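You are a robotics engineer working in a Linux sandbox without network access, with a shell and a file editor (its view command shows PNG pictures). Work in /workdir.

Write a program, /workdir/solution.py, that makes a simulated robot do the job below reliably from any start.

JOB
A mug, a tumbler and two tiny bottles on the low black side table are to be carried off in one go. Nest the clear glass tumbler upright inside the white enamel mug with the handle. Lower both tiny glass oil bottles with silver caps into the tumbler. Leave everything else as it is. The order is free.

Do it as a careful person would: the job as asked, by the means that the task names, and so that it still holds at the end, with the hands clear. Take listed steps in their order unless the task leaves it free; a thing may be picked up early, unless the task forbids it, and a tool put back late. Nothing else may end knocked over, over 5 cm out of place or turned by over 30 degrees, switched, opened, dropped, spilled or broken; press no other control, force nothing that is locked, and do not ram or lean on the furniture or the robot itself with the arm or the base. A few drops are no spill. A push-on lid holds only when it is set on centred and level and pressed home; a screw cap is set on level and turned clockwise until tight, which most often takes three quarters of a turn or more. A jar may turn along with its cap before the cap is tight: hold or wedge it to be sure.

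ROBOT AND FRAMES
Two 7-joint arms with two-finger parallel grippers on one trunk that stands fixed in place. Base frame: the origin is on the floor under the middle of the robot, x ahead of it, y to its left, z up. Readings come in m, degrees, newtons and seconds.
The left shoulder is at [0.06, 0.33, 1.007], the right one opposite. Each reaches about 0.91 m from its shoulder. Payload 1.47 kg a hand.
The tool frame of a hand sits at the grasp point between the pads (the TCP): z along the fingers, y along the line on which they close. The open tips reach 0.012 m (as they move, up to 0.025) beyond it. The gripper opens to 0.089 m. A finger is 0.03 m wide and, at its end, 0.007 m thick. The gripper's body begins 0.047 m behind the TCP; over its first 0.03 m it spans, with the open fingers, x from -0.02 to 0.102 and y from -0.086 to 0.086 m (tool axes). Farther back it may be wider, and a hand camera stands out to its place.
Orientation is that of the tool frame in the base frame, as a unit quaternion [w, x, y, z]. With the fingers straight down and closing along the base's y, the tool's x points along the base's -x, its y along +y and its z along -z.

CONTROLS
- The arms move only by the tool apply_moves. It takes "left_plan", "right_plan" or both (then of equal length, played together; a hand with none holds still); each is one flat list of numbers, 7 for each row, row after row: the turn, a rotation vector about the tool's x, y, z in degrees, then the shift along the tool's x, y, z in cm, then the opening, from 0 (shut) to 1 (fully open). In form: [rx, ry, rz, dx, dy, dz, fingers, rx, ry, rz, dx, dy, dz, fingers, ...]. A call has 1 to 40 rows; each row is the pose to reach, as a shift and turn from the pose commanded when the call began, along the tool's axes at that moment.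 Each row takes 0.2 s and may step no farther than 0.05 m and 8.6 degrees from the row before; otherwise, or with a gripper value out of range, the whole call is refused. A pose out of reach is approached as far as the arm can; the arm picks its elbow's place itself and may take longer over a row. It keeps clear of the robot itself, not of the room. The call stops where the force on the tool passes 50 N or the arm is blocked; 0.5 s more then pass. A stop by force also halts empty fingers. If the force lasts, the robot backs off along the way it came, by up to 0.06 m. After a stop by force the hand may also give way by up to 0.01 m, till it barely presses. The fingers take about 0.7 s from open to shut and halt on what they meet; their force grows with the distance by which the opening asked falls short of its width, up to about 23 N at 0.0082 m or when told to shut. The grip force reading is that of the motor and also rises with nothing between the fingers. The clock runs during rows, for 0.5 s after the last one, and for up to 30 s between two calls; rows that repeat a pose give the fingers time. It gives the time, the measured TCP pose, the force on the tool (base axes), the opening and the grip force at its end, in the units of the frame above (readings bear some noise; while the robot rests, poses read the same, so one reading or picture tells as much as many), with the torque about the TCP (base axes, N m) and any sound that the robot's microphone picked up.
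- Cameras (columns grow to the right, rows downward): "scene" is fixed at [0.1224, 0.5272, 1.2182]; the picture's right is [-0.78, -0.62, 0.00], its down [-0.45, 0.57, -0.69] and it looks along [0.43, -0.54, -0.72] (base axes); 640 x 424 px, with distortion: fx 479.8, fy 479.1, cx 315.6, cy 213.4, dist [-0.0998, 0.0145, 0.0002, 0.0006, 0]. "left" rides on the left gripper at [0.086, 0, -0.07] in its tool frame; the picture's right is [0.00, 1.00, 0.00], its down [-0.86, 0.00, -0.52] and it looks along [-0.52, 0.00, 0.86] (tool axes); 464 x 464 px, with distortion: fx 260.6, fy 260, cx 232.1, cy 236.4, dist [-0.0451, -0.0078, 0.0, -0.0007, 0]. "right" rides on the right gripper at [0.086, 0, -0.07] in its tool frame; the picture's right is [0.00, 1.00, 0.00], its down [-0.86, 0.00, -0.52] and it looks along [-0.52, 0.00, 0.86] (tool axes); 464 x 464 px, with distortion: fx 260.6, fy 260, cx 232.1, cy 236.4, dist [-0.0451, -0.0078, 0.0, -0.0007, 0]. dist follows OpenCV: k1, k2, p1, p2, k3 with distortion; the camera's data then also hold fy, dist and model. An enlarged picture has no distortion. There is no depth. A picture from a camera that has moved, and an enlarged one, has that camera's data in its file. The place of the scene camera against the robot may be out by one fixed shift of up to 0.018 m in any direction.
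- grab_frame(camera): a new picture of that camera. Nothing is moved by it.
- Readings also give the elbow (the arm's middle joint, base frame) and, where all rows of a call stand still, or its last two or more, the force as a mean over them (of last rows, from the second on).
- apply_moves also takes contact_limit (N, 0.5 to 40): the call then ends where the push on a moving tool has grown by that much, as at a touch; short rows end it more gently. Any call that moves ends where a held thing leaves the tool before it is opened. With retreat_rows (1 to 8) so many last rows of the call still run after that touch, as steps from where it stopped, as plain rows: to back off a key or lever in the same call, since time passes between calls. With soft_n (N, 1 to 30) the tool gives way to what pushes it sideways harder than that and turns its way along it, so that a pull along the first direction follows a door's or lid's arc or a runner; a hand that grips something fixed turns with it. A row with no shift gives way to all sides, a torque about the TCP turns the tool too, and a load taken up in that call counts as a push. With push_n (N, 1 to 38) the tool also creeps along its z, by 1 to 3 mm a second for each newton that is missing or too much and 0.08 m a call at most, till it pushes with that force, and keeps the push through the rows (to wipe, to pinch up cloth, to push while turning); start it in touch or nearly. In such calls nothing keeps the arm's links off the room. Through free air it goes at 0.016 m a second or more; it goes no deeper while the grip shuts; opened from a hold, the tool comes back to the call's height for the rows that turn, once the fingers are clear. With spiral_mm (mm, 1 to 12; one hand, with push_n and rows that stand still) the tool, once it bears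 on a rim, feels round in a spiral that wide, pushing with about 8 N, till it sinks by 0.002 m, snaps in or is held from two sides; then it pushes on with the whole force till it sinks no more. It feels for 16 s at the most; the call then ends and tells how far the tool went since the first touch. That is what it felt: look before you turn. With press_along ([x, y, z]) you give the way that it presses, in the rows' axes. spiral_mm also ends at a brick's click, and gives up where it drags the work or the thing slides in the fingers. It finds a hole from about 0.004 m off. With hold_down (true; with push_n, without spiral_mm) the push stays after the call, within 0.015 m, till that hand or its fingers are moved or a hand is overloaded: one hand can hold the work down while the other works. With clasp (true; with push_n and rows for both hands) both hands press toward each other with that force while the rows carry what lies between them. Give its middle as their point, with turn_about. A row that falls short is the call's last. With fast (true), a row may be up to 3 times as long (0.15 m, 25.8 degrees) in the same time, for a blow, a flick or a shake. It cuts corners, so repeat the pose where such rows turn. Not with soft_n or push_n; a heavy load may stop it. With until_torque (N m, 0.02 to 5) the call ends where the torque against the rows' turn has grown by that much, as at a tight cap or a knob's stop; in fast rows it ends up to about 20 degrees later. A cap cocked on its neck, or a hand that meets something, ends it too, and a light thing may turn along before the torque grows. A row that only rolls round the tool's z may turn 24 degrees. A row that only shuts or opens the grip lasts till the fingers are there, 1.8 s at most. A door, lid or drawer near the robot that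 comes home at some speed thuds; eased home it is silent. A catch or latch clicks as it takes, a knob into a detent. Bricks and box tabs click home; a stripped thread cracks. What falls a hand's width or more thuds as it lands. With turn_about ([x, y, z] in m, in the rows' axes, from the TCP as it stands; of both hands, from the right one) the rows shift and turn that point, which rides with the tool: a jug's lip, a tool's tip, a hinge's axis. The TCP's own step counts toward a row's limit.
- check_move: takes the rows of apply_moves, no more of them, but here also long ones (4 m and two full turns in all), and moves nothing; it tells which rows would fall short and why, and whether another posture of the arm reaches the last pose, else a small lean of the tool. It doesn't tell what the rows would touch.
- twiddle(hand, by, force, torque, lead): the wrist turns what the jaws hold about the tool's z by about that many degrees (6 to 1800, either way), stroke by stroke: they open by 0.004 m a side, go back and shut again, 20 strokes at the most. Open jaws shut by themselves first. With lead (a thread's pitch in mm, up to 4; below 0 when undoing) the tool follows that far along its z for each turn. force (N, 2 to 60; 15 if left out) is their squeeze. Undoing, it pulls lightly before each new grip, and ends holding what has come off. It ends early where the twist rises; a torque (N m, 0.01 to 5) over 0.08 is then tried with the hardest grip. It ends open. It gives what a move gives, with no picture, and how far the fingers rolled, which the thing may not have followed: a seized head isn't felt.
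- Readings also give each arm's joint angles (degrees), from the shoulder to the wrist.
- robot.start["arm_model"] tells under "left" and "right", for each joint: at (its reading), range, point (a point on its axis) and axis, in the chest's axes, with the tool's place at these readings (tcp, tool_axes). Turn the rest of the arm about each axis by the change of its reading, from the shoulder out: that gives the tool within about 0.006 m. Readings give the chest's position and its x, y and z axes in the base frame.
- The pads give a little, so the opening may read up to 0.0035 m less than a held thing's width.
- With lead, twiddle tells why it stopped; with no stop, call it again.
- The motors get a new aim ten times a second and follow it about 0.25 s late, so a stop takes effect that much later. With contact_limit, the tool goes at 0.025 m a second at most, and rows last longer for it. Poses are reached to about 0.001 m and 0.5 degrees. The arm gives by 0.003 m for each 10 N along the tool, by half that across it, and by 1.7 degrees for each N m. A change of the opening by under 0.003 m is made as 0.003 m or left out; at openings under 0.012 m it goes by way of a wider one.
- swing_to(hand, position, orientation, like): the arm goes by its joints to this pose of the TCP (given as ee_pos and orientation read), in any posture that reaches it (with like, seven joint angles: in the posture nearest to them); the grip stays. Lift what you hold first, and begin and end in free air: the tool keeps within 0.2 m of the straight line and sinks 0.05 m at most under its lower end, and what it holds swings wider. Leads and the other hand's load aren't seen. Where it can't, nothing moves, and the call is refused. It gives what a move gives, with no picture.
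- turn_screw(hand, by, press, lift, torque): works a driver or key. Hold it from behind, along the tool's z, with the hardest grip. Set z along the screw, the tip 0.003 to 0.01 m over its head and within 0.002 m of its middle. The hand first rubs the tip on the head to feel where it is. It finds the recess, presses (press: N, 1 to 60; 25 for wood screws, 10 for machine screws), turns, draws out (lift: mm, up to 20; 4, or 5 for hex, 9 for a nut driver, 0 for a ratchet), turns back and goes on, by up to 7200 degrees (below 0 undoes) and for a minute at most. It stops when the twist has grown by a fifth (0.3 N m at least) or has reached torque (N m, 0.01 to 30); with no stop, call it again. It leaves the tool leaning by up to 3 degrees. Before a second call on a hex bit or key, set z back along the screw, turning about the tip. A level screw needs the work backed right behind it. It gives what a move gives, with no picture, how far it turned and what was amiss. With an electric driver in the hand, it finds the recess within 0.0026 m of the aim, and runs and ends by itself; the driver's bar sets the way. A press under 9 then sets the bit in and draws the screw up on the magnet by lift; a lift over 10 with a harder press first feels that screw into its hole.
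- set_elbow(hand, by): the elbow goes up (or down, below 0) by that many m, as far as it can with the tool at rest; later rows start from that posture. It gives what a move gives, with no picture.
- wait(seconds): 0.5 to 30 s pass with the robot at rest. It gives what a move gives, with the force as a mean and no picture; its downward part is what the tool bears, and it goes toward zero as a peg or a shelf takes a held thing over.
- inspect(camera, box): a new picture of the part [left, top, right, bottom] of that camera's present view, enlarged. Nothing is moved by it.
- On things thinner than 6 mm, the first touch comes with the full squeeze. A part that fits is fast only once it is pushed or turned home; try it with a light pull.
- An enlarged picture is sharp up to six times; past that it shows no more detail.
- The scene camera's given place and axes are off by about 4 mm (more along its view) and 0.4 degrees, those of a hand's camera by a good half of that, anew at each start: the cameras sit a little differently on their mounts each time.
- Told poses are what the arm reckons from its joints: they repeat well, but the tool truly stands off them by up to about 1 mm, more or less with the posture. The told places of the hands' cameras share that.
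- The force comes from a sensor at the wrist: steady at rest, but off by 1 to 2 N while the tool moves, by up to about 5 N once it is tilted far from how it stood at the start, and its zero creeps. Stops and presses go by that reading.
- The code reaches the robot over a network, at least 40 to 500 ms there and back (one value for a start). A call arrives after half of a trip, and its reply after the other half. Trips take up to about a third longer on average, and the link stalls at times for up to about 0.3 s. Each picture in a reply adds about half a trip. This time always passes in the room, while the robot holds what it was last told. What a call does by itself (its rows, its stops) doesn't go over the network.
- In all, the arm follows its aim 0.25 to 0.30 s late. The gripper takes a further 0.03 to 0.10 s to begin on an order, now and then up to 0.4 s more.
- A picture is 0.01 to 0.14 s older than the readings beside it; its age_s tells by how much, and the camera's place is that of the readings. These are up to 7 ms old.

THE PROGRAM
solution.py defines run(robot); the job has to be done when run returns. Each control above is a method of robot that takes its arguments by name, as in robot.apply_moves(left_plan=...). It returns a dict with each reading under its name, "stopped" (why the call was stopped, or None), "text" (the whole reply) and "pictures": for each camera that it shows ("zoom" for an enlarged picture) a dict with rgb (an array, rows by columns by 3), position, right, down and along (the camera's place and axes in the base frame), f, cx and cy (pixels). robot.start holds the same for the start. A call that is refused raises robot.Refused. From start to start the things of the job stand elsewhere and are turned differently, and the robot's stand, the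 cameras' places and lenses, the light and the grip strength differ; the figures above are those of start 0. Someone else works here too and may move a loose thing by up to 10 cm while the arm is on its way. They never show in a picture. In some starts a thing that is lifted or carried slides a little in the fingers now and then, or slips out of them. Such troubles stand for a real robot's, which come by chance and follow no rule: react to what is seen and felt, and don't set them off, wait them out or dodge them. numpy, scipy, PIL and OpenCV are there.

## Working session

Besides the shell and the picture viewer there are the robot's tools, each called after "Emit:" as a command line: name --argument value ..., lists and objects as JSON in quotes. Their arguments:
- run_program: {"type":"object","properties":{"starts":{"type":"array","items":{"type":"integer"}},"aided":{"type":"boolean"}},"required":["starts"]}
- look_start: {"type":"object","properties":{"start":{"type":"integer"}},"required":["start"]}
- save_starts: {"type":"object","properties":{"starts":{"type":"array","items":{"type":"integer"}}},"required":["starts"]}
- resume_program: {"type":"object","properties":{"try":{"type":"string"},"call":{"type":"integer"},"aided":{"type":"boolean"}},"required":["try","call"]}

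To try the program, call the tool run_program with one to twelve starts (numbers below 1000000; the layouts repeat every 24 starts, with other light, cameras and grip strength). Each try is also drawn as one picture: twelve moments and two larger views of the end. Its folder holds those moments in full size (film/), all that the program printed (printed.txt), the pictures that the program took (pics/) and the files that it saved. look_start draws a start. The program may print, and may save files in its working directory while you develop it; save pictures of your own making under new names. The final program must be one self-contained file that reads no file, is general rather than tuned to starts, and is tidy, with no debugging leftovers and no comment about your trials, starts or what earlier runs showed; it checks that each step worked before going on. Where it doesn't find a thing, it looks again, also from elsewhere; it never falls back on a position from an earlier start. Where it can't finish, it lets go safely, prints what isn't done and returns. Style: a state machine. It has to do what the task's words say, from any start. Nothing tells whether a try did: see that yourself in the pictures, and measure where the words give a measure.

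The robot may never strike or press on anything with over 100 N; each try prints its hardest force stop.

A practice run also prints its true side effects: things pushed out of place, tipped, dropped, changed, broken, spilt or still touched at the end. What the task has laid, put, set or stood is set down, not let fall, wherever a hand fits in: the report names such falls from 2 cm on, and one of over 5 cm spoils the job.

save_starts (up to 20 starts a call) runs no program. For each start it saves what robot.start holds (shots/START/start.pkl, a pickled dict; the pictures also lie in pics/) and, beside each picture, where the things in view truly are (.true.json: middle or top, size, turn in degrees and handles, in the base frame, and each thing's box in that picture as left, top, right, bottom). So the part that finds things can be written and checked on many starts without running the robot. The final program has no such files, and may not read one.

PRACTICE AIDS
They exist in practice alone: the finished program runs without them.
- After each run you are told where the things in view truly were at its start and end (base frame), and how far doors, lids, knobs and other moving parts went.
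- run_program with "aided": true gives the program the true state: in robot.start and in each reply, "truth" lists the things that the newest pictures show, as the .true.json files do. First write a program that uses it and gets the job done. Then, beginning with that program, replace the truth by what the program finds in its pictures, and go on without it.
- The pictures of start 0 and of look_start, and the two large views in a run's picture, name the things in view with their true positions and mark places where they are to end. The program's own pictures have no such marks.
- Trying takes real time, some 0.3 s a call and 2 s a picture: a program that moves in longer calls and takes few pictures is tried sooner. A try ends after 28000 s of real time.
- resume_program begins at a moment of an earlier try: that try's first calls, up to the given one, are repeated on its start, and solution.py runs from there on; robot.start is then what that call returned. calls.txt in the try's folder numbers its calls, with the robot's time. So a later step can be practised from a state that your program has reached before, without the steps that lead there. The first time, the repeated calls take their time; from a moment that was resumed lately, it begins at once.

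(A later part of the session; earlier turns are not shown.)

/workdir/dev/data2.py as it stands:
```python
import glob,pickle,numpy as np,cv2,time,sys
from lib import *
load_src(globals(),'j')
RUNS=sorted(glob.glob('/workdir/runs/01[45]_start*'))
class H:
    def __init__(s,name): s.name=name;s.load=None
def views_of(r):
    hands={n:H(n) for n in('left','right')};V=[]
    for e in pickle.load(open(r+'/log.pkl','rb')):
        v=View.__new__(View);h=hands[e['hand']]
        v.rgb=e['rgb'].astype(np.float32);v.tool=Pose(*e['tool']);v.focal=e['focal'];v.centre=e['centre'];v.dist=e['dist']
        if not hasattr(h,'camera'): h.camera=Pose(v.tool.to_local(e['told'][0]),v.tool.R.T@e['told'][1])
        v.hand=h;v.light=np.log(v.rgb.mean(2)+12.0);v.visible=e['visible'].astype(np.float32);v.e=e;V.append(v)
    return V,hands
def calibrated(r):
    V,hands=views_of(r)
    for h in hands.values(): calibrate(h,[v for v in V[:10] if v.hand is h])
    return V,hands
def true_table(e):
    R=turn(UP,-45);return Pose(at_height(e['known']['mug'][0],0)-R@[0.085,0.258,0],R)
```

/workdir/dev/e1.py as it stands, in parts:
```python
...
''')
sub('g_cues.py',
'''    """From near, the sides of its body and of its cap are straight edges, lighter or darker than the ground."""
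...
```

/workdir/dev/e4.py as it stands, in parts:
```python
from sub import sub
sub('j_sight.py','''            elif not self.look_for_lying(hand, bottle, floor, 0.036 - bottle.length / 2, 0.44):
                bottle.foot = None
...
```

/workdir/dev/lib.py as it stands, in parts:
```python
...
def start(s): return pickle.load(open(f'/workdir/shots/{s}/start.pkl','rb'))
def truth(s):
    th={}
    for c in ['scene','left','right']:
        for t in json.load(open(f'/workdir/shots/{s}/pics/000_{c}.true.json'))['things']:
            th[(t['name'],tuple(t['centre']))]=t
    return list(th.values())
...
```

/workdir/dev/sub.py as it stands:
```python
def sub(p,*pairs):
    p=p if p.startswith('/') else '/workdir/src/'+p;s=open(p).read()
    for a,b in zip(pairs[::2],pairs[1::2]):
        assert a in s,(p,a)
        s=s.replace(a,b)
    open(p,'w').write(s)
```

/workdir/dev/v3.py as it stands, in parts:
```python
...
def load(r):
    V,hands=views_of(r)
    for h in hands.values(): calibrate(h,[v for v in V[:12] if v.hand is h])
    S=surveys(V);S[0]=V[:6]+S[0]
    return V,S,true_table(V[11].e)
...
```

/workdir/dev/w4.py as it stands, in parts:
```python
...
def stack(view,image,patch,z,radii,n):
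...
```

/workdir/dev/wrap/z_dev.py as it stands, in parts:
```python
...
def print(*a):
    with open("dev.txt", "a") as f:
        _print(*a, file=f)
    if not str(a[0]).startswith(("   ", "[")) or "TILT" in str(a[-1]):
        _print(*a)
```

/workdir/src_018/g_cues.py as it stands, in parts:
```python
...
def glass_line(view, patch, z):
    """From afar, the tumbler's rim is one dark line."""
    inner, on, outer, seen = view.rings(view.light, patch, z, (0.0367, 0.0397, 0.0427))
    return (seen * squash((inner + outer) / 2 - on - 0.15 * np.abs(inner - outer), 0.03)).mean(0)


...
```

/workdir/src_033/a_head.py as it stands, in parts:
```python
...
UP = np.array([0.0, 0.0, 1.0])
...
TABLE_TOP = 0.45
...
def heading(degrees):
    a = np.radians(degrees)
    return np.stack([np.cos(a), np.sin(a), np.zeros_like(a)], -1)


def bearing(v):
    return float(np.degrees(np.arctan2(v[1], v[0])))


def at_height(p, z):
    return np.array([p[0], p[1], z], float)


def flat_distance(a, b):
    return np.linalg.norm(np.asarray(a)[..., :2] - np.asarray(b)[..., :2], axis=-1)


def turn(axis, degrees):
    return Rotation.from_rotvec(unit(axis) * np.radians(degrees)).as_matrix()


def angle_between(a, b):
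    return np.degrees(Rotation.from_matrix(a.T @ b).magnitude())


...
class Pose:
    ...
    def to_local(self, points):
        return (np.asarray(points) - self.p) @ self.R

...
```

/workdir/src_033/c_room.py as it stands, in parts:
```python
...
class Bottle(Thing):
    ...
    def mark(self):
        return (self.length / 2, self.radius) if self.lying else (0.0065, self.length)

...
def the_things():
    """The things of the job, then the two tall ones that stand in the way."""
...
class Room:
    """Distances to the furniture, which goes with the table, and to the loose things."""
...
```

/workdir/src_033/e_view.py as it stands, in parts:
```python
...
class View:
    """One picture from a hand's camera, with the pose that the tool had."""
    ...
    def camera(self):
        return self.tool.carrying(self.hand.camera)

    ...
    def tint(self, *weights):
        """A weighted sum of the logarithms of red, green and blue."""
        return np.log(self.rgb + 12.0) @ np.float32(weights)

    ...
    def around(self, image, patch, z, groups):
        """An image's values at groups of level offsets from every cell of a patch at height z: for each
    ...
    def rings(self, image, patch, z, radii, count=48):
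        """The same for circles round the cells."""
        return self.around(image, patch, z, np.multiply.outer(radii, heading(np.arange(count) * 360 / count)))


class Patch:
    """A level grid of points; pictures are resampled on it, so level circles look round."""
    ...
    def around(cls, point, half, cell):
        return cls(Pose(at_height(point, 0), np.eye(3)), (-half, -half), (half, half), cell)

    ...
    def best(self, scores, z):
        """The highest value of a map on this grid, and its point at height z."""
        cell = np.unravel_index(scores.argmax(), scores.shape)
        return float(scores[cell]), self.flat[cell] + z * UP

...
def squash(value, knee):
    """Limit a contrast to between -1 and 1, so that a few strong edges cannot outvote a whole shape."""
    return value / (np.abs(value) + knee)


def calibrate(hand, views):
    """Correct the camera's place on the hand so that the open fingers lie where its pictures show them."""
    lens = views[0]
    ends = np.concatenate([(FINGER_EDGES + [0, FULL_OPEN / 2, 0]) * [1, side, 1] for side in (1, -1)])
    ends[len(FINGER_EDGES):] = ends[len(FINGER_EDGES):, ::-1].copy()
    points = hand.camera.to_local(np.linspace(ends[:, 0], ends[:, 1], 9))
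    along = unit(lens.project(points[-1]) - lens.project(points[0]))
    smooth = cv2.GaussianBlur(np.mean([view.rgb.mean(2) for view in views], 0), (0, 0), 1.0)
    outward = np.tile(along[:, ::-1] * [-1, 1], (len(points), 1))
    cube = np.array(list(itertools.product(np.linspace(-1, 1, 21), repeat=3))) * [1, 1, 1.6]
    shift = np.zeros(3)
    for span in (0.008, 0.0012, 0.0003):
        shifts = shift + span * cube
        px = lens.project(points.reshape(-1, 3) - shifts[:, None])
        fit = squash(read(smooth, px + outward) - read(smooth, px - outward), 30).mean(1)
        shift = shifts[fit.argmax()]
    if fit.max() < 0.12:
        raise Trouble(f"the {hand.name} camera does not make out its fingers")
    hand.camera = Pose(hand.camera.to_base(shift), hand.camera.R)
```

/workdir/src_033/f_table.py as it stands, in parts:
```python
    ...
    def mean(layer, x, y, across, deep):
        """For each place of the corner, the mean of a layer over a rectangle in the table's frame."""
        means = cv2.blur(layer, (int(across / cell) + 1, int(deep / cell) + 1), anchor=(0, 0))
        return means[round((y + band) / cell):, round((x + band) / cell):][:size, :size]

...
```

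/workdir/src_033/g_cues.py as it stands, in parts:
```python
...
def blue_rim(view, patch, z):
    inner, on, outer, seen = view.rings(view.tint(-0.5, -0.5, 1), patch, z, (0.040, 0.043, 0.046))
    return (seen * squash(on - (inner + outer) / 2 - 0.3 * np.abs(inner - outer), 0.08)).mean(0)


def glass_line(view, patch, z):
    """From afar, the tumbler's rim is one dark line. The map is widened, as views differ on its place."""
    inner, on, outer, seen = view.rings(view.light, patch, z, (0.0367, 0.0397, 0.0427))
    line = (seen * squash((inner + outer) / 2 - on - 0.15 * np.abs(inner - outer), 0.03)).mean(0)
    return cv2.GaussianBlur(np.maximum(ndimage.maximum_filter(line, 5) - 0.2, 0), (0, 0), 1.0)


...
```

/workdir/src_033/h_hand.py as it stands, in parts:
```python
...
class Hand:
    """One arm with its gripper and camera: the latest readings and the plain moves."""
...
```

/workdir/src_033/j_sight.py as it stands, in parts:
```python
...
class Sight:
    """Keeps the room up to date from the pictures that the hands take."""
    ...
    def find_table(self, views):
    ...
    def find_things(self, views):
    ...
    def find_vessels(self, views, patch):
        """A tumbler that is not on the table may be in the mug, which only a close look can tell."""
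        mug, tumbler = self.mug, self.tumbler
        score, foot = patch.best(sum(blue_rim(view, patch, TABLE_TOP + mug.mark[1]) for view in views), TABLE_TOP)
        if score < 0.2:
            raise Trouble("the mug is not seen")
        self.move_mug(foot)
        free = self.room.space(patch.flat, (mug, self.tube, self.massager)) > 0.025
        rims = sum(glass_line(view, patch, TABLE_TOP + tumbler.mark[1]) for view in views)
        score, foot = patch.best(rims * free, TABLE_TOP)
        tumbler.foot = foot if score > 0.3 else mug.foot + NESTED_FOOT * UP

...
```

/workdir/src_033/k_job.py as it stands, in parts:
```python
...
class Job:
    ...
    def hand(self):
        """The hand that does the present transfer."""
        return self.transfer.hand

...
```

```bash
cd /workdir; cat runs/033_start288/pics/026_left.json; echo; cat runs/033_start288/pics/000_left.json; echo; cat dev/lib.py | head -30
```

```text
{"position": [0.4882, -0.0126, 0.8816], "right": [-0.765, 0.6441, -0.0012], "down": [0.6313, 0.7502, 0.1965], "along": [0.1275, 0.1495, -0.9805], "f": 260.6, "cx": 232.1, "cy": 236.4, "fy": 260.0, "dist": [-0.0451, -0.0078, 0.0, -0.0007, 0], "model": "radial", "age_s": 0.05}
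{"position": [0.2458, 0.2088, 0.8414], "right": [0.0024, 1.0, -0.0002], "down": [0.8551, -0.0019, 0.5184], "along": [0.5184, -0.0015, -0.8551], "f": 260.6, "cx": 232.1, "cy": 236.4, "fy": 260.0, "dist": [-0.0451, -0.0078, 0.0, -0.0007, 0], "model": "radial", "age_s": 0.04}
import json,pickle,numpy as np,cv2
from scipy.spatial.transform import Rotation as Rot
S=np.sqrt(.5)
U=np.array([S,-S,0]);V=np.array([S,S,0]);Z=np.array([0,0,1.])
RR=np.stack([U,V,Z],1)
def start(s): return pickle.load(open(f'/workdir/shots/{s}/start.pkl','rb'))
def truth(s):
    th={}
    for c in ['scene','left','right']:
        for t in json.load(open(f'/workdir/shots/{s}/pics/000_{c}.true.json'))['things']:
            th[(t['name'],tuple(t['centre']))]=t
    return list(th.values())
def origin(s):
    m=[t for t in truth(s) if t['name']=='enamel mug'][0]['centre']
    g=0.05*S
    o0=np.array([0.4674,0.2822,0])
    d=np.round((np.array(m)[:2]-[0.456,0.2935])/g)*g
    return o0+[d[0],d[1],0]
def r2b(s,p): return origin(s)+np.asarray(p,float)@RR.T
def b2r(s,p): return (np.asarray(p,float)-origin(s))@RR
def proj(c,P):
    P=np.asarray(P,float)-c['position']
    x=P@np.array(c['right']);y=P@np.array(c['down']);z=P@np.array(c['along'])
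    x=x/z;y=y/z
    if 'dist' in c and c['dist'] is not None:
        k1,k2,p1,p2,k3=c['dist'];r=np.minimum(x*x+y*y,2.5)
        g=1+k1*r+k2*r*r+k3*r**3
        x,y=x*g+2*p1*x*y+p2*(r+2*x*x),y*g+p1*(r+2*y*y)+2*p2*x*y
    return np.stack([c['f']*x+c['cx'],c.get('fy',c['f'])*y+c['cy']],-1)
def ray(c,px):
```

```bash
cd /workdir/dev; cat > data3.py <<'E'
from v3 import *
import json,os
from PIL import Image
def unaided(r):
    s=int(r.split('start')[-1]);st=start(s)
    hands={n:Hand(n,None,dict(st)) for n in('left','right')};V=[]
    for f in sorted(glob.glob(r+'/pics/*.json')):
        n=f[:-5].split('_')[-1]
        if n=='scene': continue
        j=json.load(open(f));j['rgb']=np.array(Image.open(f[:-4]+'png').convert('RGB'))
        R=Rotation.from_matrix(np.stack([j[a] for a in('right','down','along')],1)).as_matrix();p=np.array(j['position'])
        if n=='zoom': V.append(('zoom',f,j,Pose(p,R)));continue
        h=hands[n];v=View(j,h);Rt=R@h.camera.R.T;v.tool=Pose(p-Rt@h.camera.p,Rt);v.f=f;V.append(v)
    W=[v for v in V if not isinstance(v,tuple)]
    W=W[:2]+W[2:]
    for h in hands.values(): h.told=h.camera;calibrate(h,[v for v in W[:12] if v.hand is h])
    S=[W[:12]]+[W[k:k+6] for k in range(12,len(W)-5,6)]
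    mug=[t for t in truth(s) if t['name']=='enamel mug'][0]
    foot=at_height(np.array(mug['centre'])-0.016*heading(mug['yaw']),0.45)
    R=turn(UP,-45)
    return V,S,Pose(at_height(foot,0)-R@[0.085,0.258,0],R),foot
def surveys_of(r):
    """[(views, table, mug foot, nested)]"""
    if os.path.exists(r+'/log.pkl'):
        V,S,T=load(r)
        return [(views,T,views[-1].e['known']['mug'][0],views[-1].e['known']['tumbler'][0][2]>0.46) for views in S]
    V,S,T,foot=unaided(r)
    return [(views,T,foot,None) for views in S]
ALL=sorted(glob.glob('/workdir/runs/01[89]_*')+glob.glob('/workdir/runs/02[013]_*')+glob.glob('/workdir/runs/03[123]_*'))
ALL=[r for r in ALL if os.path.exists(r+'/log.pkl') or os.path.exists(f"/workdir/shots/{r.split('start')[-1]}/start.pkl")]
E
cat > v29.py <<'E'
from data3 import *
def maps(view,patch,z):
    out={}
    out['blue']=blue_rim(view,patch,z)
    i2,i1,on,o1,o2,seen=view.rings(view.light,patch,z,(0.033,0.038,0.043,0.047,0.051))
    out['white']=(seen*squash(np.maximum(i1,i2)-o2,0.5)).mean(0)
    out['white1']=(seen*squash(i1-o1,0.5)).mean(0)
    inner,on,outer,seen=view.rings(view.tint(-0.5,-0.5,1),patch,z,(0.036,0.043,0.050))
    out['bluew']=(seen*squash(on-(inner+outer)/2-0.3*np.abs(inner-outer),0.08)).mean(0)
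    return out
def job(r):
    out=[]
    for k,(views,T,foot,nested) in enumerate(surveys_of(r)[:4]):
        patch=Patch(T,(0,0),(0.55,0.33),0.00125);M=[maps(v,patch,0.529) for v in views]
        near=flat_distance(patch.flat,foot)<0.015
        row=dict(run=r[-12:],k=k,nested=nested,foot=foot,T=T,M={n:sum(m[n] for m in M).astype(np.float16) for n in M[0]})
        out.append(row)
    return out
if __name__=='__main__':
    with Pool(4) as p: R=sum(p.map(job,ALL),[])
    pickle.dump(R,open('/tmp/mug.pkl','wb'))
    for n in R[0]['M']:
        rows=[]
        for r in R:
            patch=Patch(r['T'],(0,0),(0.55,0.33),0.00125);near=flat_distance(patch.flat,r['foot'])<0.02;m=r['M'][n].astype(float)
            s,f=patch.best(m*near,0.45);s2,f2=patch.best(m*~near,0.45)
            rows.append((round(s,2),round(s2,2),r['run'],r['k'],round(1000*flat_distance(f,r['foot']),1)))
        print(n,len(rows),'median',np.median([x[0] for x in rows]),'err',np.percentile([x[4] for x in rows],[50,90,100]));print('  lowest',*sorted(rows)[:8],sep='\n    ');print('  closest',*sorted(rows,key=lambda x:x[0]/x[1])[:4],sep='\n    ')
E
timeout 575 python3 v29.py
```

```text
blue 136 median 0.94 err [1.3 2.5 4.9]
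  lowest
    (0.07, -0.0, '032_start269', 3, np.float64(4.9))
    (0.08, -0.0, '033_start288', 0, np.float64(1.5))
    (0.12, -0.0, '033_start297', 0, np.float64(2.2))
    (0.37, -0.0, '023_start176', 0, np.float64(1.5))
    (0.37, 0.03, '033_start297', 3, np.float64(2.4))
    (0.43, 0.03, '021_start147', 3, np.float64(0.1))
    (0.44, -0.0, '033_start289', 3, np.float64(2.5))
    (0.45, 0.01, '032_start269', 2, np.float64(4.4))Traceback (most recent call last):
  File "/workdir/dev/v29.py", line 28, in <module>
    print(n,len(rows),'median',np.median([x[0] for x in rows]),'err',np.percentile([x[4] for x in rows],[50,90,100]));print('  lowest',*sorted(rows)[:8],sep='\n    ');print('  closest',*sorted(rows,key=lambda x:x[0]/x[1])[:4],sep='\n    ')
                                                                                                                                                                                          ~~~~~~^^^^^^^^^^^^^^^^^^^^^^^^^^^^^
  File "/workdir/dev/v29.py", line 28, in <lambda>
    print(n,len(rows),'median',np.median([x[0] for x in rows]),'err',np.percentile([x[4] for x in rows],[50,90,100]));print('  lowest',*sorted(rows)[:8],sep='\n    ');print('  closest',*sorted(rows,key=lambda x:x[0]/x[1])[:4],sep='\n    ')
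                                                                                                                                                                                                                   ~~~~^~~~~
ZeroDivisionError: float division by zero
```

```bash
cd /workdir/dev; cat > v30.py <<'E'
from data3 import *
for s in (288,302,297):
    r=f'/workdir/runs/033_start{s}';V,S,T,foot=unaided(r)
    print(s,[ (n,(1000*(h.camera.p-h.told.p)).round(1)) for n,h in {v.hand.name:v.hand for v in S[0]}.items()])
    for views in S[:2]:
        patch=Patch(T,(0,0),(0.55,0.33),0.00125);M=np.array([blue_rim(v,patch,0.529) for v in views])
        sc,f=patch.best(M.sum(0),0.45);near=flat_distance(patch.flat,foot)<0.005
        c=np.unravel_index(np.where(near,M.sum(0),-9).argmax(),near.shape)
        print(' ',round(sc,2),(1000*(f-foot)).round(),[os.path.basename(v.f)[:5] for v in views]);print('   at',M[:,c[0],c[1]].round(2),'\n   max',M[:,near].max(1).round(2))
E
python3 v30.py; grep -n "def load_src" -A12 lib.py
```

```text
288 [('left', array([ 0.5, -1. , -2.8])), ('right', array([ 4.4, -0.7, -0.6]))]
  0.08 [-0.  1.  0.] ['000_l', '000_r', '002_l', '005_l', '007_r', '010_r', '014_r', '017_r', '020_r', '026_l', '029_l', '031_l']
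   at [-0.01  0.   -0.01 -0.13 -0.    0.    0.01  0.    0.    0.02  0.02  0.18] 
   max [0.19 0.   0.1  0.15 0.06 0.01 0.12 0.   0.04 0.02 0.24 0.24]
  0.48 [1. 2. 0.] ['038_r', '042_r', '046_r', '052_l', '055_l', '058_l']
   at [0.   0.   0.   0.35 0.11 0.02] 
   max [0.   0.   0.   0.35 0.33 0.1 ]
302 [('left', array([-1.4, -0.1,  3.3])), ('right', array([ 1. ,  0.2, -4. ]))]
  0.61 [-2. -0.  0.] ['000_l', '000_r', '002_l', '005_l', '007_r', '010_r', '018_r', '020_r', '024_r', '030_l', '034_l', '037_l']
   at [ 0.19  0.    0.04  0.07  0.09 -0.09  0.02  0.   -0.02  0.04  0.08  0.18] 
   max [0.22 0.   0.1  0.09 0.15 0.14 0.07 0.   0.13 0.06 0.22 0.27]
  0.65 [-1.  1.  0.] ['043_r', '047_r', '049_r', '056_l', '059_l', '062_l']
   at [0.   0.   0.   0.08 0.27 0.3 ] 
   max [0.   0.   0.   0.11 0.28 0.42]
297 [('left', array([ 1.8, -0. , -7.3])), ('right', array([-0.4,  1.7, -0.1]))]
  0.12 [-0. -2.  0.] ['000_l', '000_r', '002_l', '005_l', '007_r', '010_r', '015_r', '019_r', '023_r', '028_l', '030_l', '033_l']
   at [ 0.17  0.    0.08 -0.07  0.    0.   -0.08  0.   -0.    0.07 -0.07  0.03] 
   max [0.24 0.   0.11 0.3  0.   0.   0.17 0.   0.08 0.39 0.38 0.07]
  0.68 [-1.  1.  0.] ['045_r', '049_r', '053_r', '059_l', '062_l', '064_l']
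   at [ 0.19  0.    0.   -0.    0.34  0.16] 
   max [0.19 0.   0.   0.03 0.46 0.47]
50:def load_src(g,upto='zz'):
51-    for f in sorted(glob.glob('/workdir/src/*.py')):
52-        if f.split('/')[-1][0]<=upto: exec(compile(open(f).read(),f,'exec'),g)
```

```bash
cd /workdir; for s in 302 297; do cat runs/033_start$s/pics/000_left.json; echo; cat shots/$s/pics/000_left.json; echo; cmp runs/033_start$s/pics/000_left.png shots/$s/pics/000_left.png; cat runs/033_start$s/printed.txt; done; cd dev; cat > v31.py <<'E'
from data3 import *
for s in (288,302,297):
    r=f'/workdir/runs/033_start{s}';V,S,T,foot=unaided(r)
    hands=list({v.hand.name:v.hand for v in S[0]}.values())
    for h in hands: h.camera=h.told
    things=the_things();room=Room(None,things);sight=Sight(hands,room);sight.first_views=S[0][:2]
    sight.find_table(S[0][2:6]);print(s,room.table.p,T.p)
    try: sight.find_things(S[0][6:])
    except Trouble as t: print(t)
    print('  ',room.table.p,bearing(room.table.R[:,0]),[(t.name,t.foot) for t in things])
E
python3 v31.py
```

```text
{"position": [0.4823, 0.2952, 0.929], "right": [-0.0007, 1.0, -0.0009], "down": [0.8565, 0.001, 0.5162], "along": [0.5162, -0.0004, -0.8565], "f": 260.6, "cx": 232.1, "cy": 236.4, "fy": 260.0, "dist": [-0.0451, -0.0078, 0.0, -0.0007, 0], "model": "radial", "age_s": 0.041}
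{"position": [0.4823, 0.2952, 0.929], "right": [-0.0007, 1.0, -0.0009], "down": [0.8565, 0.001, 0.5162], "along": [0.5162, -0.0004, -0.8565], "f": 260.6, "cx": 232.1, "cy": 236.4, "fy": 260.0, "dist": [-0.0451, -0.0078, 0.0, -0.0007, 0], "model": "radial", "age_s": 0.041}
runs/033_start302/pics/000_left.png shots/302/pics/000_left.png differ: byte 47, line 3
survey: the mug is not seen
The tumbler is nested in the mug and both bottles are in the tumbler.
{"position": [0.2538, 0.1937, 0.8996], "right": [0.0042, 1.0, -0.0008], "down": [0.8553, -0.0033, 0.5181], "along": [0.5181, -0.0029, -0.8553], "f": 260.6, "cx": 232.1, "cy": 236.4, "fy": 260.0, "dist": [-0.0451, -0.0078, 0.0, -0.0007, 0], "model": "radial", "age_s": 0.033}
{"position": [0.2538, 0.1937, 0.8996], "right": [0.0042, 1.0, -0.0008], "down": [0.8553, -0.0033, 0.5181], "along": [0.5181, -0.0029, -0.8553], "f": 260.6, "cx": 232.1, "cy": 236.4, "fy": 260.0, "dist": [-0.0451, -0.0078, 0.0, -0.0007, 0], "model": "radial", "age_s": 0.033}
runs/033_start297/pics/000_left.png shots/297/pics/000_left.png differ: byte 58, line 3
approach: the tumbler is not where it was
seat: the tumbler does not sink to its seat
grip: the tall bottle slipped out of the fingers
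The tumbler is nested in the mug and both bottles are in the tumbler.
288 [0.22646089 0.16131371 0.        ] [0.22477608 0.16035682 0.        ]
the mug is not seen
   [0.22433957 0.15919239 0.        ] -45.00000000000001 [('mug', None), ('tumbler', None), ('tall bottle', None), ('short bottle', None), ('tube', array([ 0.54253763, -0.01899852,  0.45      ])), ('massager', array([ 0.72497118, -0.04021172,  0.45      ]))]
302 [0.29717157 0.09060303 0.        ] [0.29577608 0.08935682 0.        ]
   [0.29611091 0.08742105 0.        ] -45.00000000000001 [('mug', array([0.53564333, 0.21204862, 0.45      ])), ('tumbler', array([0.56657926, 0.01847814, 0.45      ])), ('tall bottle', array([ 0.73363323, -0.14857584,  0.45      ])), ('short bottle', array([ 0.74777537, -0.18746671,  0.45      ])), ('tube', array([ 0.61006632, -0.08652722,  0.45      ])), ('massager', array([ 0.79462119, -0.10986174,  0.45      ]))]
297 [0.26323045 0.26030866 0.        ] [0.25977608 0.26635682 0.        ]
the mug is not seen
   [0.26216979 0.26561196 0.        ] -45.00000000000001 [('mug', None), ('tumbler', None), ('tall bottle', None), ('short bottle', None), ('tube', array([0.5761252 , 0.08742105, 0.45      ])), ('massager', array([0.75855875, 0.06620785, 0.45      ]))]
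```

```bash
cd /workdir/dev; cat > v32.py <<'E'
from data3 import *
for r in ('031_start134','031_start243','023_start176'):
    r='/workdir/runs/'+r
    L=pickle.load(open(r+'/log.pkl','rb'))
    fs=[f for f in sorted(glob.glob(r+'/pics/*.json')) if 'scene' not in f]
    for e,f in list(zip(L,fs))[:12]:
        j=json.load(open(f));R=np.stack([j[a] for a in('right','down','along')],1)
        im=np.array(Image.open(f[:-4]+'png').convert('RGB')).astype(int)
        print(os.path.basename(f),e['hand'],(1000*(e['told'][0]-j['position'])).round(1),np.degrees(Rotation.from_matrix(e['told'][1].T@R).as_rotvec()).round(2),np.abs(im-e['rgb']).mean().round(2))
st=start(302);print(st['left_orientation'],st['left_ee_pos'],st['pictures']['left']['right'])
E
python3 v32.py
```

```text
000_left.json left [0. 0. 0.] [-0.  0. -0.] 0.0
000_right.json right [0. 0. 0.] [ 0. -0.  0.] 0.0
002_left.json left [-0.1  0.1 -0.2] [-0.02 -0.    0.02] 0.0
005_left.json left [0.9 0.5 0.4] [ 0.25 -0.1  -0.07] 0.0
007_right.json right [0.1 0.2 0.5] [ 0.11 -0.01  0.01] 0.0
010_right.json right [ 0.8 -0.4  0.3] [0.28 0.03 0.02] 0.0
015_right.json right [0.5 0.5 1. ] [ 0.14  0.03 -0.04] 0.0
019_right.json right [ 0.6 -0.8  0.2] [ 0.35 -0.09 -0.08] 0.0
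021_right.json right [-0.  -0.6  0.5] [ 0.12 -0.14 -0.1 ] 0.0
028_left.json left [1.5 0.2 0.6] [-0.15 -0.38 -0.01] 0.0
032_left.json left [1.1 0.4 0.7] [ 0.23 -0.17  0.06] 0.0
034_left.json left [-0.2  0.8  0.4] [0.28 0.06 0.05] 0.0
000_left.json left [0. 0. 0.] [ 0. -0. -0.] 0.0
000_right.json right [0. 0. 0.] [ 0. -0.  0.] 0.0
002_left.json left [-0.2 -0.  -0.2] [ 0.14  0.04 -0.1 ] 0.0
005_left.json left [-0.6  0.7 -0.3] [-0.02  0.15 -0.01] 0.0
007_right.json right [ 0.1  0.1 -0.3] [ 0.12  0.01 -0.  ] 0.0
010_right.json right [-0.3  0.8 -0.3] [-0.03  0.1   0.08] 0.0
015_right.json right [-0.1 -0.1  0.5] [-0.16 -0.07  0.15] 0.0
019_right.json right [-0.4  0.9 -0.2] [-0.13  0.14  0.02] 0.0
022_right.json right [ 0.4  0.6 -0.2] [0.08 0.27 0.04] 0.0
028_left.json left [ 0.2  0.1 -0.3] [ 0.15 -0.04 -0.2 ] 0.0
032_left.json left [-1.   0.3 -0.3] [0.02 0.07 0.06] 0.0
035_left.json left [-0.7  0.1 -0.2] [-0.14 -0.    0.11] 0.0
000_left.json left [0. 0. 0.] [-0.  0. -0.] 0.0
000_right.json right [0. 0. 0.] [-0. -0. -0.] 0.0
002_left.json left [-0.  -0.2 -0.5] [-0.02  0.02 -0.03] 0.0
005_left.json left [ 0.3 -0.6  0.1] [-0.17 -0.05 -0.02] 0.0
007_right.json right [-0.3 -0.2  0.4] [ 0.11 -0.01 -0.02] 0.0
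010_right.json right [-0.3 -0.7  0.2] [-0.09  0.06 -0.16] 0.0
015_right.json right [-1.   0.1 -0.5] [ 0.04 -0.    0.11] 0.0
019_right.json right [-0.5  0.2  0.2] [ 0.1  -0.16  0.05] 0.0
023_right.json right [-0.1  0.6  0. ] [-0.14 -0.1   0.02] 0.0
028_left.json left [ 0.5  0.  -0.1] [-0.09 -0.03  0.09] 0.0
030_left.json left [ 0.6 -1.5  0.3] [-0.06  0.11 -0.1 ] 0.0
033_left.json left [-0.  -0.8  0.3] [-0.11 -0.01 -0.02] 0.0
[0.0, 0.0, 1.0, 0.0] [0.5685, 0.2955, 0.8591] [-7.e-04  1.e+00 -9.e-04]
```

```bash
cd /workdir/dev; cat > v33.py <<'E'
from data3 import *
def job(r):
    if not os.path.exists(r+'/log.pkl'): return []
    V,hands=views_of(r);told={n:h.camera for n,h in hands.items()}
    for h in hands.values(): calibrate(h,[v for v in V[:12] if v.hand is h])
    fs=[f for f in sorted(glob.glob(r+'/pics/*.json')) if 'scene' not in f]
    if len(fs)!=len(V): return []
    out=[]
    for v,f in zip(V,fs):
        j=json.load(open(f));R=Rotation.from_matrix(np.stack([j[a] for a in('right','down','along')],1)).as_matrix();p=np.array(j['position'])
        m=told[v.hand.name];Rt=R@m.R.T;alt=Pose(p-Rt@m.p,Rt)
        zoom='zoom' in f
        if 'mug' not in v.e['known'] or (zoom and v.e['thing']!='mug'): continue
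        foot=v.e['known']['mug'][0];P=Patch.around(foot,0.008,0.0004);res=[]
        d=(1000*np.linalg.norm(alt.p-v.tool.p),angle_between(alt.R,v.tool.R))
        for tool in (v.tool,alt):
            v.tool=tool;s,ft=P.best(blue_rim(v,P,0.529),0.45);res.append((s,1000*(ft-foot)[:2]))
        if min(res[0][0],res[1][0])>0.22: out.append((r[-12:],zoom,d,res[0][1],res[1][1],v.hand.name))
    return out
if __name__=='__main__':
    with Pool(4) as p: R=sum(p.map(job,[r for r in ALL if r[14:17] in('021','023','031','020')]),[])
    for zoom in(False,True):
        Q=[r for r in R if r[1]==zoom];print('zoom',zoom,len(Q),'diff mm/deg',np.percentile([r[2] for r in Q],[50,90,100],axis=0).round(2).tolist())
        for k in(3,4):
            E=np.array([r[k] for r in Q]);print('  ','reading' if k==3 else 'picture','mean',E.mean(0).round(2),'rms',np.sqrt((E**2).sum(1).mean()).round(2),'sd',E.std(0).round(2))
E
timeout 560 python3 v33.py; python3 - <<'E'
import pickle
L=pickle.load(open('/workdir/runs/031_start134/log.pkl','rb'));print([e['clock'] for e in L[:8]])
E
head -14 ../runs/031_start134/calls.txt
```

```text
zoom False 355 diff mm/deg [[0.99, 0.14], [1.63, 0.29], [2.74, 0.61]]
   reading mean [-0.59  0.62] rms 1.77 sd [1.08 1.11]
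   picture mean [-0.26  0.6 ] rms 2.14 sd [1.64 1.22]
zoom True 205 diff mm/deg [[0.9, 0.12], [1.52, 0.22], [2.12, 0.37]]
   reading mean [-1.    0.29] rms 1.87 sd [1.05 1.14]
   picture mean [-0.82  0.23] rms 2.2 sd [1.36 1.5 ]
[0.0, 0.0, 1.8, 6.5, 9.3, 14.1, 22.2, 27.0]
1 1.8 s apply_moves
2 2.1 s grab_frame
3 6.5 s swing_to
4 6.8 s grab_frame
5 9.3 s apply_moves
6 9.7 s grab_frame
7 14.1 s swing_to
8 14.4 s grab_frame
9 17.9 s swing_to
10 20.2 s swing_to
11 22.2 s swing_to
12 22.6 s grab_frame
13 24.9 s swing_to
14 27.0 s swing_to
```

```bash
cd /workdir/dev; cat > v29.py <<'E'
from data3 import *
def wide(m,t): return cv2.GaussianBlur(np.maximum(ndimage.maximum_filter(m, 5) - t, 0), (0, 0), 1.0)
def maps(view,patch,z):
    out={}
    b=out['blue']=blue_rim(view,patch,z)
    out['pos']=np.maximum(b,0)
    for t in(0.03,0.06,0.1): out[f'w{t}']=wide(b,t)
    for t in(0.03,0.06): out[f'b{t}']=cv2.GaussianBlur(np.maximum(b - t, 0), (0, 0), 1.5)
    i2,i1,o2,seen=view.rings(view.light,patch,z,(0.033,0.038,0.051))
    w=(seen*squash(np.maximum(i1,i2)-o2,0.5)).mean(0)
    out['white']=w
    out['prod']=wide(b,0.0)*np.maximum(w,0)
    return out
def job(r):
    out=[]
    for k,(views,T,foot,nested) in enumerate(surveys_of(r)[:4]):
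        patch=Patch(T,(0,0),(0.55,0.33),0.00125);M=[maps(v,patch,0.529) for v in views]
        near=flat_distance(patch.flat,foot)<0.02;row={}
        for n in M[0]:
            m=sum(x[n] for x in M);s,f=patch.best(m*near,0.45);s2,f2=patch.best(m*~near,0.45)
            row[n]=(round(s,2),round(s2,2),r[-12:],k,float(round(1000*flat_distance(f,foot),1)),T.to_local(f2)[:2].round(2).tolist())
        out.append(row)
    return out
if __name__=='__main__':
    with Pool(4) as p: R=sum(p.map(job,ALL),[])
    for n in R[0]:
        rows=[r[n] for r in R]
        print(n,len(rows),'median',np.median([x[0] for x in rows]),'err',np.percentile([x[4] for x in rows],[50,90,100]));print('  lowest',*sorted(rows)[:3]);print('  false ',*sorted(rows,key=lambda x:-x[1])[:3]);print('  closest',*sorted(rows,key=lambda x:x[0]/max(x[1],1e-3))[:2])
E
timeout 575 python3 v29.py
```

```text
blue 136 median 0.94 err [1.3 2.5 4.9]
  lowest (0.07, -0.0, '032_start269', 3, 4.9, [0.08, 0.24]) (0.08, -0.0, '033_start288', 0, 1.5, [0.08, 0.24]) (0.12, -0.0, '033_start297', 0, 2.2, [0.08, 0.24])
  false  (0.47, 0.07, '019_start120', 3, 1.4, [0.06, 0.28]) (0.76, 0.06, '020_start134', 1, 0.8, [0.17, 0.24]) (0.95, 0.06, '020_start134', 2, 0.7, [0.11, 0.18])
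  closest (0.47, 0.07, '019_start120', 3, 1.4, [0.06, 0.28]) (0.49, 0.06, '021_start144', 2, 2.6, [0.06, 0.28])
pos 136 median 0.95 err [1.3 2.6 5.7]
  lowest (0.39, 0.08, '032_start269', 3, 5.7, [0.3, 0.3]) (0.42, 0.07, '033_start288', 0, 3.2, [0.45, 0.3]) (0.43, 0.08, '021_start147', 3, 0.1, [0.34, 0.16])
  false  (0.84, 0.26, '033_start306', 0, 3.8, [0.21, 0.03]) (2.02, 0.22, '032_start265', 0, 2.6, [0.25, 0.04]) (0.91, 0.2, '033_start298', 0, 1.3, [0.16, 0.03])
  closest (0.84, 0.26, '033_start306', 0, 3.8, [0.21, 0.03]) (0.91, 0.2, '033_start298', 0, 1.3, [0.16, 0.03])
w0.03 136 median 1.185 err [1.3 2.5 3.9]
  lowest (0.41, 0.06, '019_start120', 1, 1.6, [0.4, 0.33]) (0.46, 0.04, '021_start147', 3, 0.1, [0.52, 0.2]) (0.53, 0.06, '023_start179', 1, 0.4, [0.34, 0.3])
  false  (2.26, 0.27, '032_start265', 0, 2.6, [0.25, 0.04]) (1.58, 0.26, '033_start306', 0, 3.8, [0.21, 0.03]) (2.23, 0.2, '033_start294', 0, 1.5, [0.2, 0.03])
  closest (1.58, 0.26, '033_start306', 0, 3.8, [0.21, 0.03]) (0.41, 0.06, '019_start120', 1, 1.6, [0.4, 0.33])
w0.06 136 median 1.0150000000000001 err [1.3 2.5 3.9]
  lowest (0.33, 0.03, '019_start120', 1, 1.6, [0.4, 0.33]) (0.37, 0.01, '021_start147', 3, 0.1, [0.52, 0.2]) (0.45, 0.02, '023_start179', 1, 0.4, [0.21, 0.23])
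  false  (1.34, 0.2, '033_start306', 0, 3.8, [0.21, 0.03]) (1.99, 0.17, '032_start265', 0, 2.6, [0.25, 0.04]) (1.93, 0.12, '033_start294', 0, 1.5, [0.2, 0.03])
  closest (1.34, 0.2, '033_start306', 0, 3.8, [0.21, 0.03]) (0.33, 0.03, '019_start120', 1, 1.6, [0.4, 0.33])
w0.1 136 median 0.79 err [1.3  2.55 3.9 ]
  lowest (0.24, 0.0, '019_start120', 1, 1.6, [0.0, 0.0]) (0.28, 0.0, '021_start147', 3, 0.1, [0.0, 0.0]) (0.32, 0.0, '033_start289', 3, 1.3, [0.0, 0.0])
  false  (1.06, 0.12, '033_start306', 0, 3.8, [0.21, 0.03]) (1.65, 0.07, '032_start265', 0, 2.6, [0.25, 0.04]) (0.9, 0.04, '019_start120', 0, 1.3, [0.51, 0.22])
  closest (1.06, 0.12, '033_start306', 0, 3.8, [0.21, 0.03]) (0.9, 0.04, '019_start120', 0, 1.3, [0.51, 0.22])
b0.03 136 median 0.335 err [1.3  2.55 3.9 ]
  lowest (0.12, 0.0, '021_start147', 3, 0.1, [0.53, 0.29]) (0.13, 0.01, '019_start120', 1, 1.6, [0.47, 0.27]) (0.14, 0.01, '023_start179', 1, 0.4, [0.48, 0.25])
  false  (0.71, 0.04, '032_start265', 0, 2.6, [0.25, 0.04]) (0.41, 0.04, '033_start306', 0, 3.8, [0.21, 0.03]) (0.39, 0.03, '023_start171', 0, 2.5, [0.14, 0.03])
  closest (0.41, 0.04, '033_start306', 0, 3.8, [0.21, 0.03]) (0.13, 0.01, '019_start120', 1, 1.6, [0.47, 0.27])
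b0.06 136 median 0.27 err [1.3  2.55 3.9 ]
  lowest (0.09, 0.0, '019_start120', 1, 1.6, [0.4, 0.33]) (0.09, 0.0, '021_start147', 3, 0.1, [0.52, 0.2]) (0.1, 0.0, '023_start179', 1, 0.4, [0.48, 0.25])
  false  (0.3, 0.02, '023_start171', 0, 2.5, [0.14, 0.03]) (0.58, 0.02, '032_start265', 0, 2.6, [0.25, 0.04]) (0.49, 0.02, '033_start294', 0, 0.5, [0.2, 0.04])
  closest (0.3, 0.02, '023_start171', 0, 2.5, [0.14, 0.03]) (0.31, 0.02, '033_start306', 0, 3.8, [0.21, 0.03])
white 136 median 1.41 err [ 7.4   9.65 15.  ]
  lowest (0.74, 1.41, '032_start269', 3, 9.0, [0.36, 0.11]) (0.85, 1.47, '019_start120', 3, 9.6, [0.4, 0.3]) (0.89, 1.42, '021_start144', 2, 10.7, [0.36, 0.11])
  false  (2.31, 4.11, '033_start293', 0, 8.1, [0.24, 0.18]) (2.05, 4.1, '032_start269', 0, 3.9, [0.24, 0.18]) (2.07, 4.02, '023_start168', 0, 8.9, [0.25, 0.19])
  closest (1.01, 2.08, '033_start288', 1, 5.0, [0.25, 0.19]) (2.05, 4.1, '032_start269', 0, 3.9, [0.24, 0.18])
prod 136 median 0.445 err [1.3 2.2 4.4]
  lowest (0.13, 0.03, '019_start120', 3, 0.8, [0.4, 0.3]) (0.15, 0.02, '033_start289', 3, 1.3, [0.48, 0.21]) (0.17, 0.02, '021_start147', 2, 1.7, [0.39, 0.29])
  false  (0.5, 0.07, '019_start120', 0, 0.5, [0.24, 0.19]) (0.6, 0.05, '018_start138', 0, 1.3, [0.2, 0.03]) (0.59, 0.05, '020_start138', 0, 2.5, [0.21, 0.03])
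  closest (0.13, 0.03, '019_start120', 3, 0.8, [0.4, 0.3]) (0.5, 0.07, '019_start120', 0, 0.5, [0.24, 0.19])
```

```bash
cd /workdir/dev; cat > e.py <<'E'
from sub import sub
sub('g_cues.py',
'''    """From afar, the tumbler's rim is one dark line. The map is widened, as views differ on its place."""
    inner, on, outer, seen = view.rings(view.light, patch, z, (0.0367, 0.0397, 0.0427))
    line = (seen * squash((inner + outer) / 2 - on - 0.15 * np.abs(inner - outer), 0.03)).mean(0)
    return cv2.GaussianBlur(np.maximum(ndimage.maximum_filter(line, 5) - 0.2, 0), (0, 0), 1.0)
''',
'''    """From afar, the tumbler's rim is one dark line."""
    inner, on, outer, seen = view.rings(view.light, patch, z, (0.0367, 0.0397, 0.0427))
    return (seen * squash((inner + outer) / 2 - on - 0.15 * np.abs(inner - outer), 0.03)).mean(0)
''')
sub('e_view.py',
'''def calibrate(hand, views):''',
'''def spread(scores, floor):
    """What a map has over a floor, widened, so that views add up which differ a little on a thin rim's place."""
    return cv2.GaussianBlur(np.maximum(ndimage.maximum_filter(scores, 5) - floor, 0), (0, 0), 1.0)


def calibrate(hand, views):''')
sub('j_sight.py',
'''        score, foot = patch.best(sum(blue_rim(view, patch, TABLE_TOP + mug.mark[1]) for view in views), TABLE_TOP)
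''',
'''        rims = sum(spread(blue_rim(view, patch, TABLE_TOP + mug.mark[1]), 0.03) for view in views)
        score, foot = patch.best(rims, TABLE_TOP)
''',
'''        rims = sum(glass_line(view, patch, TABLE_TOP + tumbler.mark[1]) for view in views)
''',
'''        rims = sum(spread(glass_line(view, patch, TABLE_TOP + tumbler.mark[1]), 0.2) for view in views)
''')
E
PYTHONPATH=. python3 e.py; cat > v34.py <<'E'
from data3 import *
def job(r):
    s=int(r.split('start')[-1]);V,S,T,foot=unaided(r)
    hands=list({v.hand.name:v.hand for v in S[0]}.values())
    for h in hands: h.camera=h.told
    sc=[];best=Patch.best
    def b(self,m,z):
        o=best(self,m,z)
        if sys._getframe(1).f_code.co_name in('find_obstacles','find_vessels'): sc.append(round(o[0],2))
        return o
    Patch.best=b
    pk=Patch.peaks;caps=[]
    def p(self,*a):
        o=pk(self,*a)
        if sys._getframe(1).f_code.co_name=='find_standing_bottles': caps.append([round(x[0],1) for x in o])
        return o
    Patch.peaks=p
    things=the_things();room=Room(None,things);sight=Sight(hands,room);sight.first_views=S[0][:2]
    out=f'{s} '
    try:
        sight.find_table(S[0][2:6]);sight.find_things(S[0][6:])
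    except Trouble as t: out+=str(t)
    Patch.best=best;Patch.peaks=pk
    out+=f' tube/mass/mug/tum {sc} caps {caps}'
    ms=[];ts=[]
    for v in V:
        if not isinstance(v,tuple): continue
        _,f,j,cam=v;w=View.__new__(View);w.rgb=j['rgb'].astype(np.float32);w.focal=np.array([j['f']]*2);w.centre=np.array([j['cx'],j['cy']]);w.dist=np.zeros(5);w.light=np.log(w.rgb.mean(2)+12);w.visible=np.ones(w.light.shape,np.float32)
        w.tool=cam;w.hand=H('x');w.hand.camera=Pose(np.zeros(3),np.eye(3))
        d=cam.R@np.array([(232-j['cx'])/j['f'],(232-j['cy'])/j['f'],1]);c=cam.p+d*(0.529-cam.p[2])/d[2]
        if flat_distance(c,foot)<0.012:
            P=Patch.around(foot,0.013,0.0004);m=blue_rim(w,P,0.529);ms.append(round(float(m.max()-np.median(m)),2))
    return out+f' close mug {sorted(ms)[:4]}'
if __name__=='__main__':
    with Pool(4) as p:
        for o in p.map(job,[r for r in ALL if r[14:17] in('032','033')]): print(o)
E
timeout 560 python3 v34.py
```

```text
265  tube/mass/mug/tum [0.78, 2.54, 2.27, 2.98] caps [[4.0, 1.4], [3.9, 1.5]] close mug [0.16, 0.18, 0.35, 0.43]
267  tube/mass/mug/tum [0.8, 2.1, 1.27, 2.64] caps [[4.7, 1.3], [3.7, 1.3]] close mug [0.21, 0.24, 0.28, 0.3]
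268  tube/mass/mug/tum [0.78, 2.21, 1.03, 2.74] caps [[5.2, 1.3], [4.3, 1.8]] close mug [0.15, 0.15, 0.19, 0.19]
269  tube/mass/mug/tum [0.79, 2.57, 2.11, 1.92] caps [[5.2, 2.1], [3.9, 2.6]] close mug [0.14, 0.14, 0.14, 0.15]
272  tube/mass/mug/tum [0.79, 2.68, 1.69, 1.51] caps [[4.3, 1.7], [3.2, 2.2]] close mug [0.21, 0.22, 0.46, 0.46]
275  tube/mass/mug/tum [0.78, 3.86, 1.52, 2.79] caps [[5.1, 2.5], [4.6, 2.4]] close mug [0.15, 0.15, 0.36, 0.4]
281  tube/mass/mug/tum [0.81, 3.23, 1.33, 2.9] caps [[5.5, 2.5], [5.1, 3.2]] close mug [0.32, 0.35, 0.49, 0.54]
282  tube/mass/mug/tum [0.79, 2.87, 1.92, 2.82] caps [[5.6, 2.3], [4.3, 2.6]] close mug [0.16, 0.16, 0.52, 0.52]
288  tube/mass/mug/tum [0.78, 2.11, 0.75, 0.91] caps [[3.8, 1.8], [3.3, 2.2]] close mug [0.21, 0.21, 0.34, 0.36]
289  tube/mass/mug/tum [0.79, 2.6, 1.35, 1.61] caps [[4.8, 2.7], [4.6, 2.4]] close mug [0.2, 0.2, 0.21, 0.42]
293  tube/mass/mug/tum [0.79, 2.65, 1.83, 2.13] caps [[4.5, 2.0], [3.7, 2.8]] close mug [0.17, 0.18, 0.34, 0.35]
294  tube/mass/mug/tum [0.79, 3.45, 2.26, 3.04] caps [[4.8, 2.2], [4.5, 3.4]] close mug [0.18, 0.18, 0.48, 0.54]
295  tube/mass/mug/tum [0.77, 2.8, 1.52, 0.85] caps [[4.3, 1.9], [3.5, 2.8]] close mug [0.17, 0.17, 0.5, 0.54]
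297  tube/mass/mug/tum [0.78, 2.12, 1.08, 1.17] caps [[5.2, 2.0], [3.8, 1.5]] close mug [0.21, 0.23, 0.23, 0.28]
298  tube/mass/mug/tum [0.79, 2.1, 1.56, 2.27] caps [[4.2, 2.2], [3.6, 3.1]] close mug [0.2, 0.21, 0.44, 0.52]
301  tube/mass/mug/tum [0.79, 2.74, 2.09, 2.41] caps [[5.8, 2.2], [4.1, 2.9]] close mug [0.34, 0.37, 0.46, 0.55]
302  tube/mass/mug/tum [0.8, 1.77, 1.05, 1.89] caps [[3.4, 1.3], [2.4, 1.4]] close mug [0.39, 0.44, 0.51, 0.52]
306  tube/mass/mug/tum [0.78, 2.55, 1.55, 1.45] caps [[4.3, 2.1], [3.7, 2.5]] close mug [0.13, 0.14, 0.51, 0.51]
307  tube/mass/mug/tum [0.77, 3.95, 1.41, 2.7] caps [[5.8, 2.7], [4.5, 2.8]] close mug [0.18, 0.19, 0.48, 0.51]
309  tube/mass/mug/tum [0.78, 2.61, 1.34, 2.32] caps [[4.2, 1.8], [3.4, 2.9]] close mug [0.22, 0.23, 0.46, 0.48]
```

```bash
cd /workdir; for s in 289 297; do grep -v -E "apply_moves" runs/033_start$s/calls.txt | tr '\n' ';' | sed 's/ s swing_to/S/g; s/ s grab_frame/G/g; s/ s inspect/I/g' | cut -c1-1300; echo; done; python3 - <<'E'
from PIL import Image, ImageDraw
import glob
S=266
im=Image.new('RGB',(6*S,4*S))
for r,s in enumerate((289,297)):
    fs=[f for f in sorted(glob.glob(f'runs/033_start{s}/pics/*_zoom.png'))][:12]
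    for k,f in enumerate(fs):
        t=Image.open(f).convert('RGB').resize((S,S),Image.LANCZOS)
        ImageDraw.Draw(t).text((3,3),f"{s} "+f.split('/')[-1][:-4],fill=(255,255,0))
        im.paste(t,((k%6)*S,(2*r+k//6)*S))
im.save('/tmp/m289.png')
E
```

```text
2 1.8G;3 5.8S;4 5.9G;6 8.1G;7 12.1S;8 12.2G;9 15.4S;10 18.0S;11 18.1G;12 19.8S;13 21.4S;14 21.5G;15 23.6S;16 25.7S;17 25.8G;18 27.8S;19 29.9S;20 33.3S;21 33.4G;22 36.9S;23 37.0G;24 40.4S;25 40.5G;26 51.2S;28 52.9I;40 69.7I;149 210.2S;150 211.9S;151 214.2S;152 217.1S;153 217.2G;154 221.5S;155 225.1S;156 225.2G;157 227.2S;158 227.3G;159 230.5S;160 231.3S;161 233.4S;162 236.9S;163 237.1G;164 240.7S;165 240.8G;166 244.3S;167 244.4G;168 251.1S;170 252.8I;182 271.5S;183 273.7S;184 275.9S;185 275.9G;186 278.2S;187 278.3G;188 282.5S;189 282.6G;190 285.5S;191 287.5S;192 290.6S;193 290.7G;194 293.6S;195 293.7G;196 296.3S;197 298.7S;198 298.8G;199 305.7S;201 307.3I;211 322.9I;324 461.6I;325 461.9I;326 466.4S;327 468.0S;328 471.0S;329 472.7S;330 474.2S;331 476.2S;333 477.9I;356 506.4I;357 511.4S;358 512.8S;359 514.4S;360 516.2S;361 518.6S;362 520.2S;364 522.0I;376 543.1I;377 543.3I;393 568.8S;394 568.9I;395 569.1I;396 570.5S;397 570.6I;398 577.6S;399 581.8S;400 583.6S;401 585.4S;403 587.2I;426 615.0I;427 620.0S;428 621.3S;429 623.1S;430 624.8S;431 626.5S;432 629.0S;434 630.9I;445 647.0S;446 648.8S;448 653.9S;449 656.2S;450 658.5S;451 658.6G;452 661.2S;453 662.1S;454 664.5S;455 667.1S;456 667.2G;457 668.8S;458 671.1S;459 671.2G;460 674.1S;461 676.7S;462 678.6S;464 683.2S;465 683.3G;466 686.4S

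2 2.1G;3 6.1S;4 6.2G;6 8.9G;7 12.9S;8 12.9G;9 16.2S;10 19.0S;11 20.9S;12 21.0G;13 24.3S;14 25.6S;15 25.7G;16 27.7S;17 29.6S;18 29.7G;19 31.7S;20 33.8S;21 37.0S;22 37.1G;23 40.4S;24 40.5G;25 43.8S;26 43.9G;27 55.4S;29 57.9I;30 61.2S;31 63.8S;32 66.7S;33 68.2S;34 69.7S;35 69.8G;36 72.8S;37 74.8S;38 74.8G;39 76.9S;40 78.9S;41 79.0G;42 81.1S;43 83.0S;44 85.3S;45 87.3S;46 87.4G;47 90.7S;48 90.8G;49 94.2S;50 94.3G;51 104.1S;52 109.1S;54 110.8I;65 130.7I;208 311.4S;209 313.6S;210 315.9S;211 318.3S;212 318.4G;213 320.9S;214 321.0G;215 325.0S;216 325.1G;217 326.8S;218 328.6S;219 330.5S;220 332.3S;221 332.4G;222 334.7S;223 336.9S;224 339.1S;225 339.2G;226 340.9S;227 342.3S;228 342.4G;229 353.0S;230 357.8S;232 359.5I;243 379.4I;298 447.2I;299 447.5I;300 452.5S;301 454.4S;302 456.9S;303 458.8S;304 460.2S;306 461.9I;329 492.0I;330 496.3S;331 497.7S;332 499.2S;333 500.7S;334 502.4S;335 503.9S;337 505.6I;348 519.8S;349 521.3S;351 525.9S;352 528.2S;353 529.8S;354 531.0S;355 531.1G;356 535.6S;357 537.6S;358 537.7G;359 539.2S;360 540.6S;361 540.7G;362 543.0S;363 545.1S;365 549.6S;366 551.8S;367 551.9G;368 553.5S;369 555.8S;370 555.8G;371 558.2S;372 560.4S;373 562.6S;374 562.7G;375 566.8S;376 566.8I;377 567.0I;378 568.3S;379 568.4I;380 572.4S;382 573.9I;392 588.2I;393 588.3I;411 614.6S;412 614.7I;4
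```

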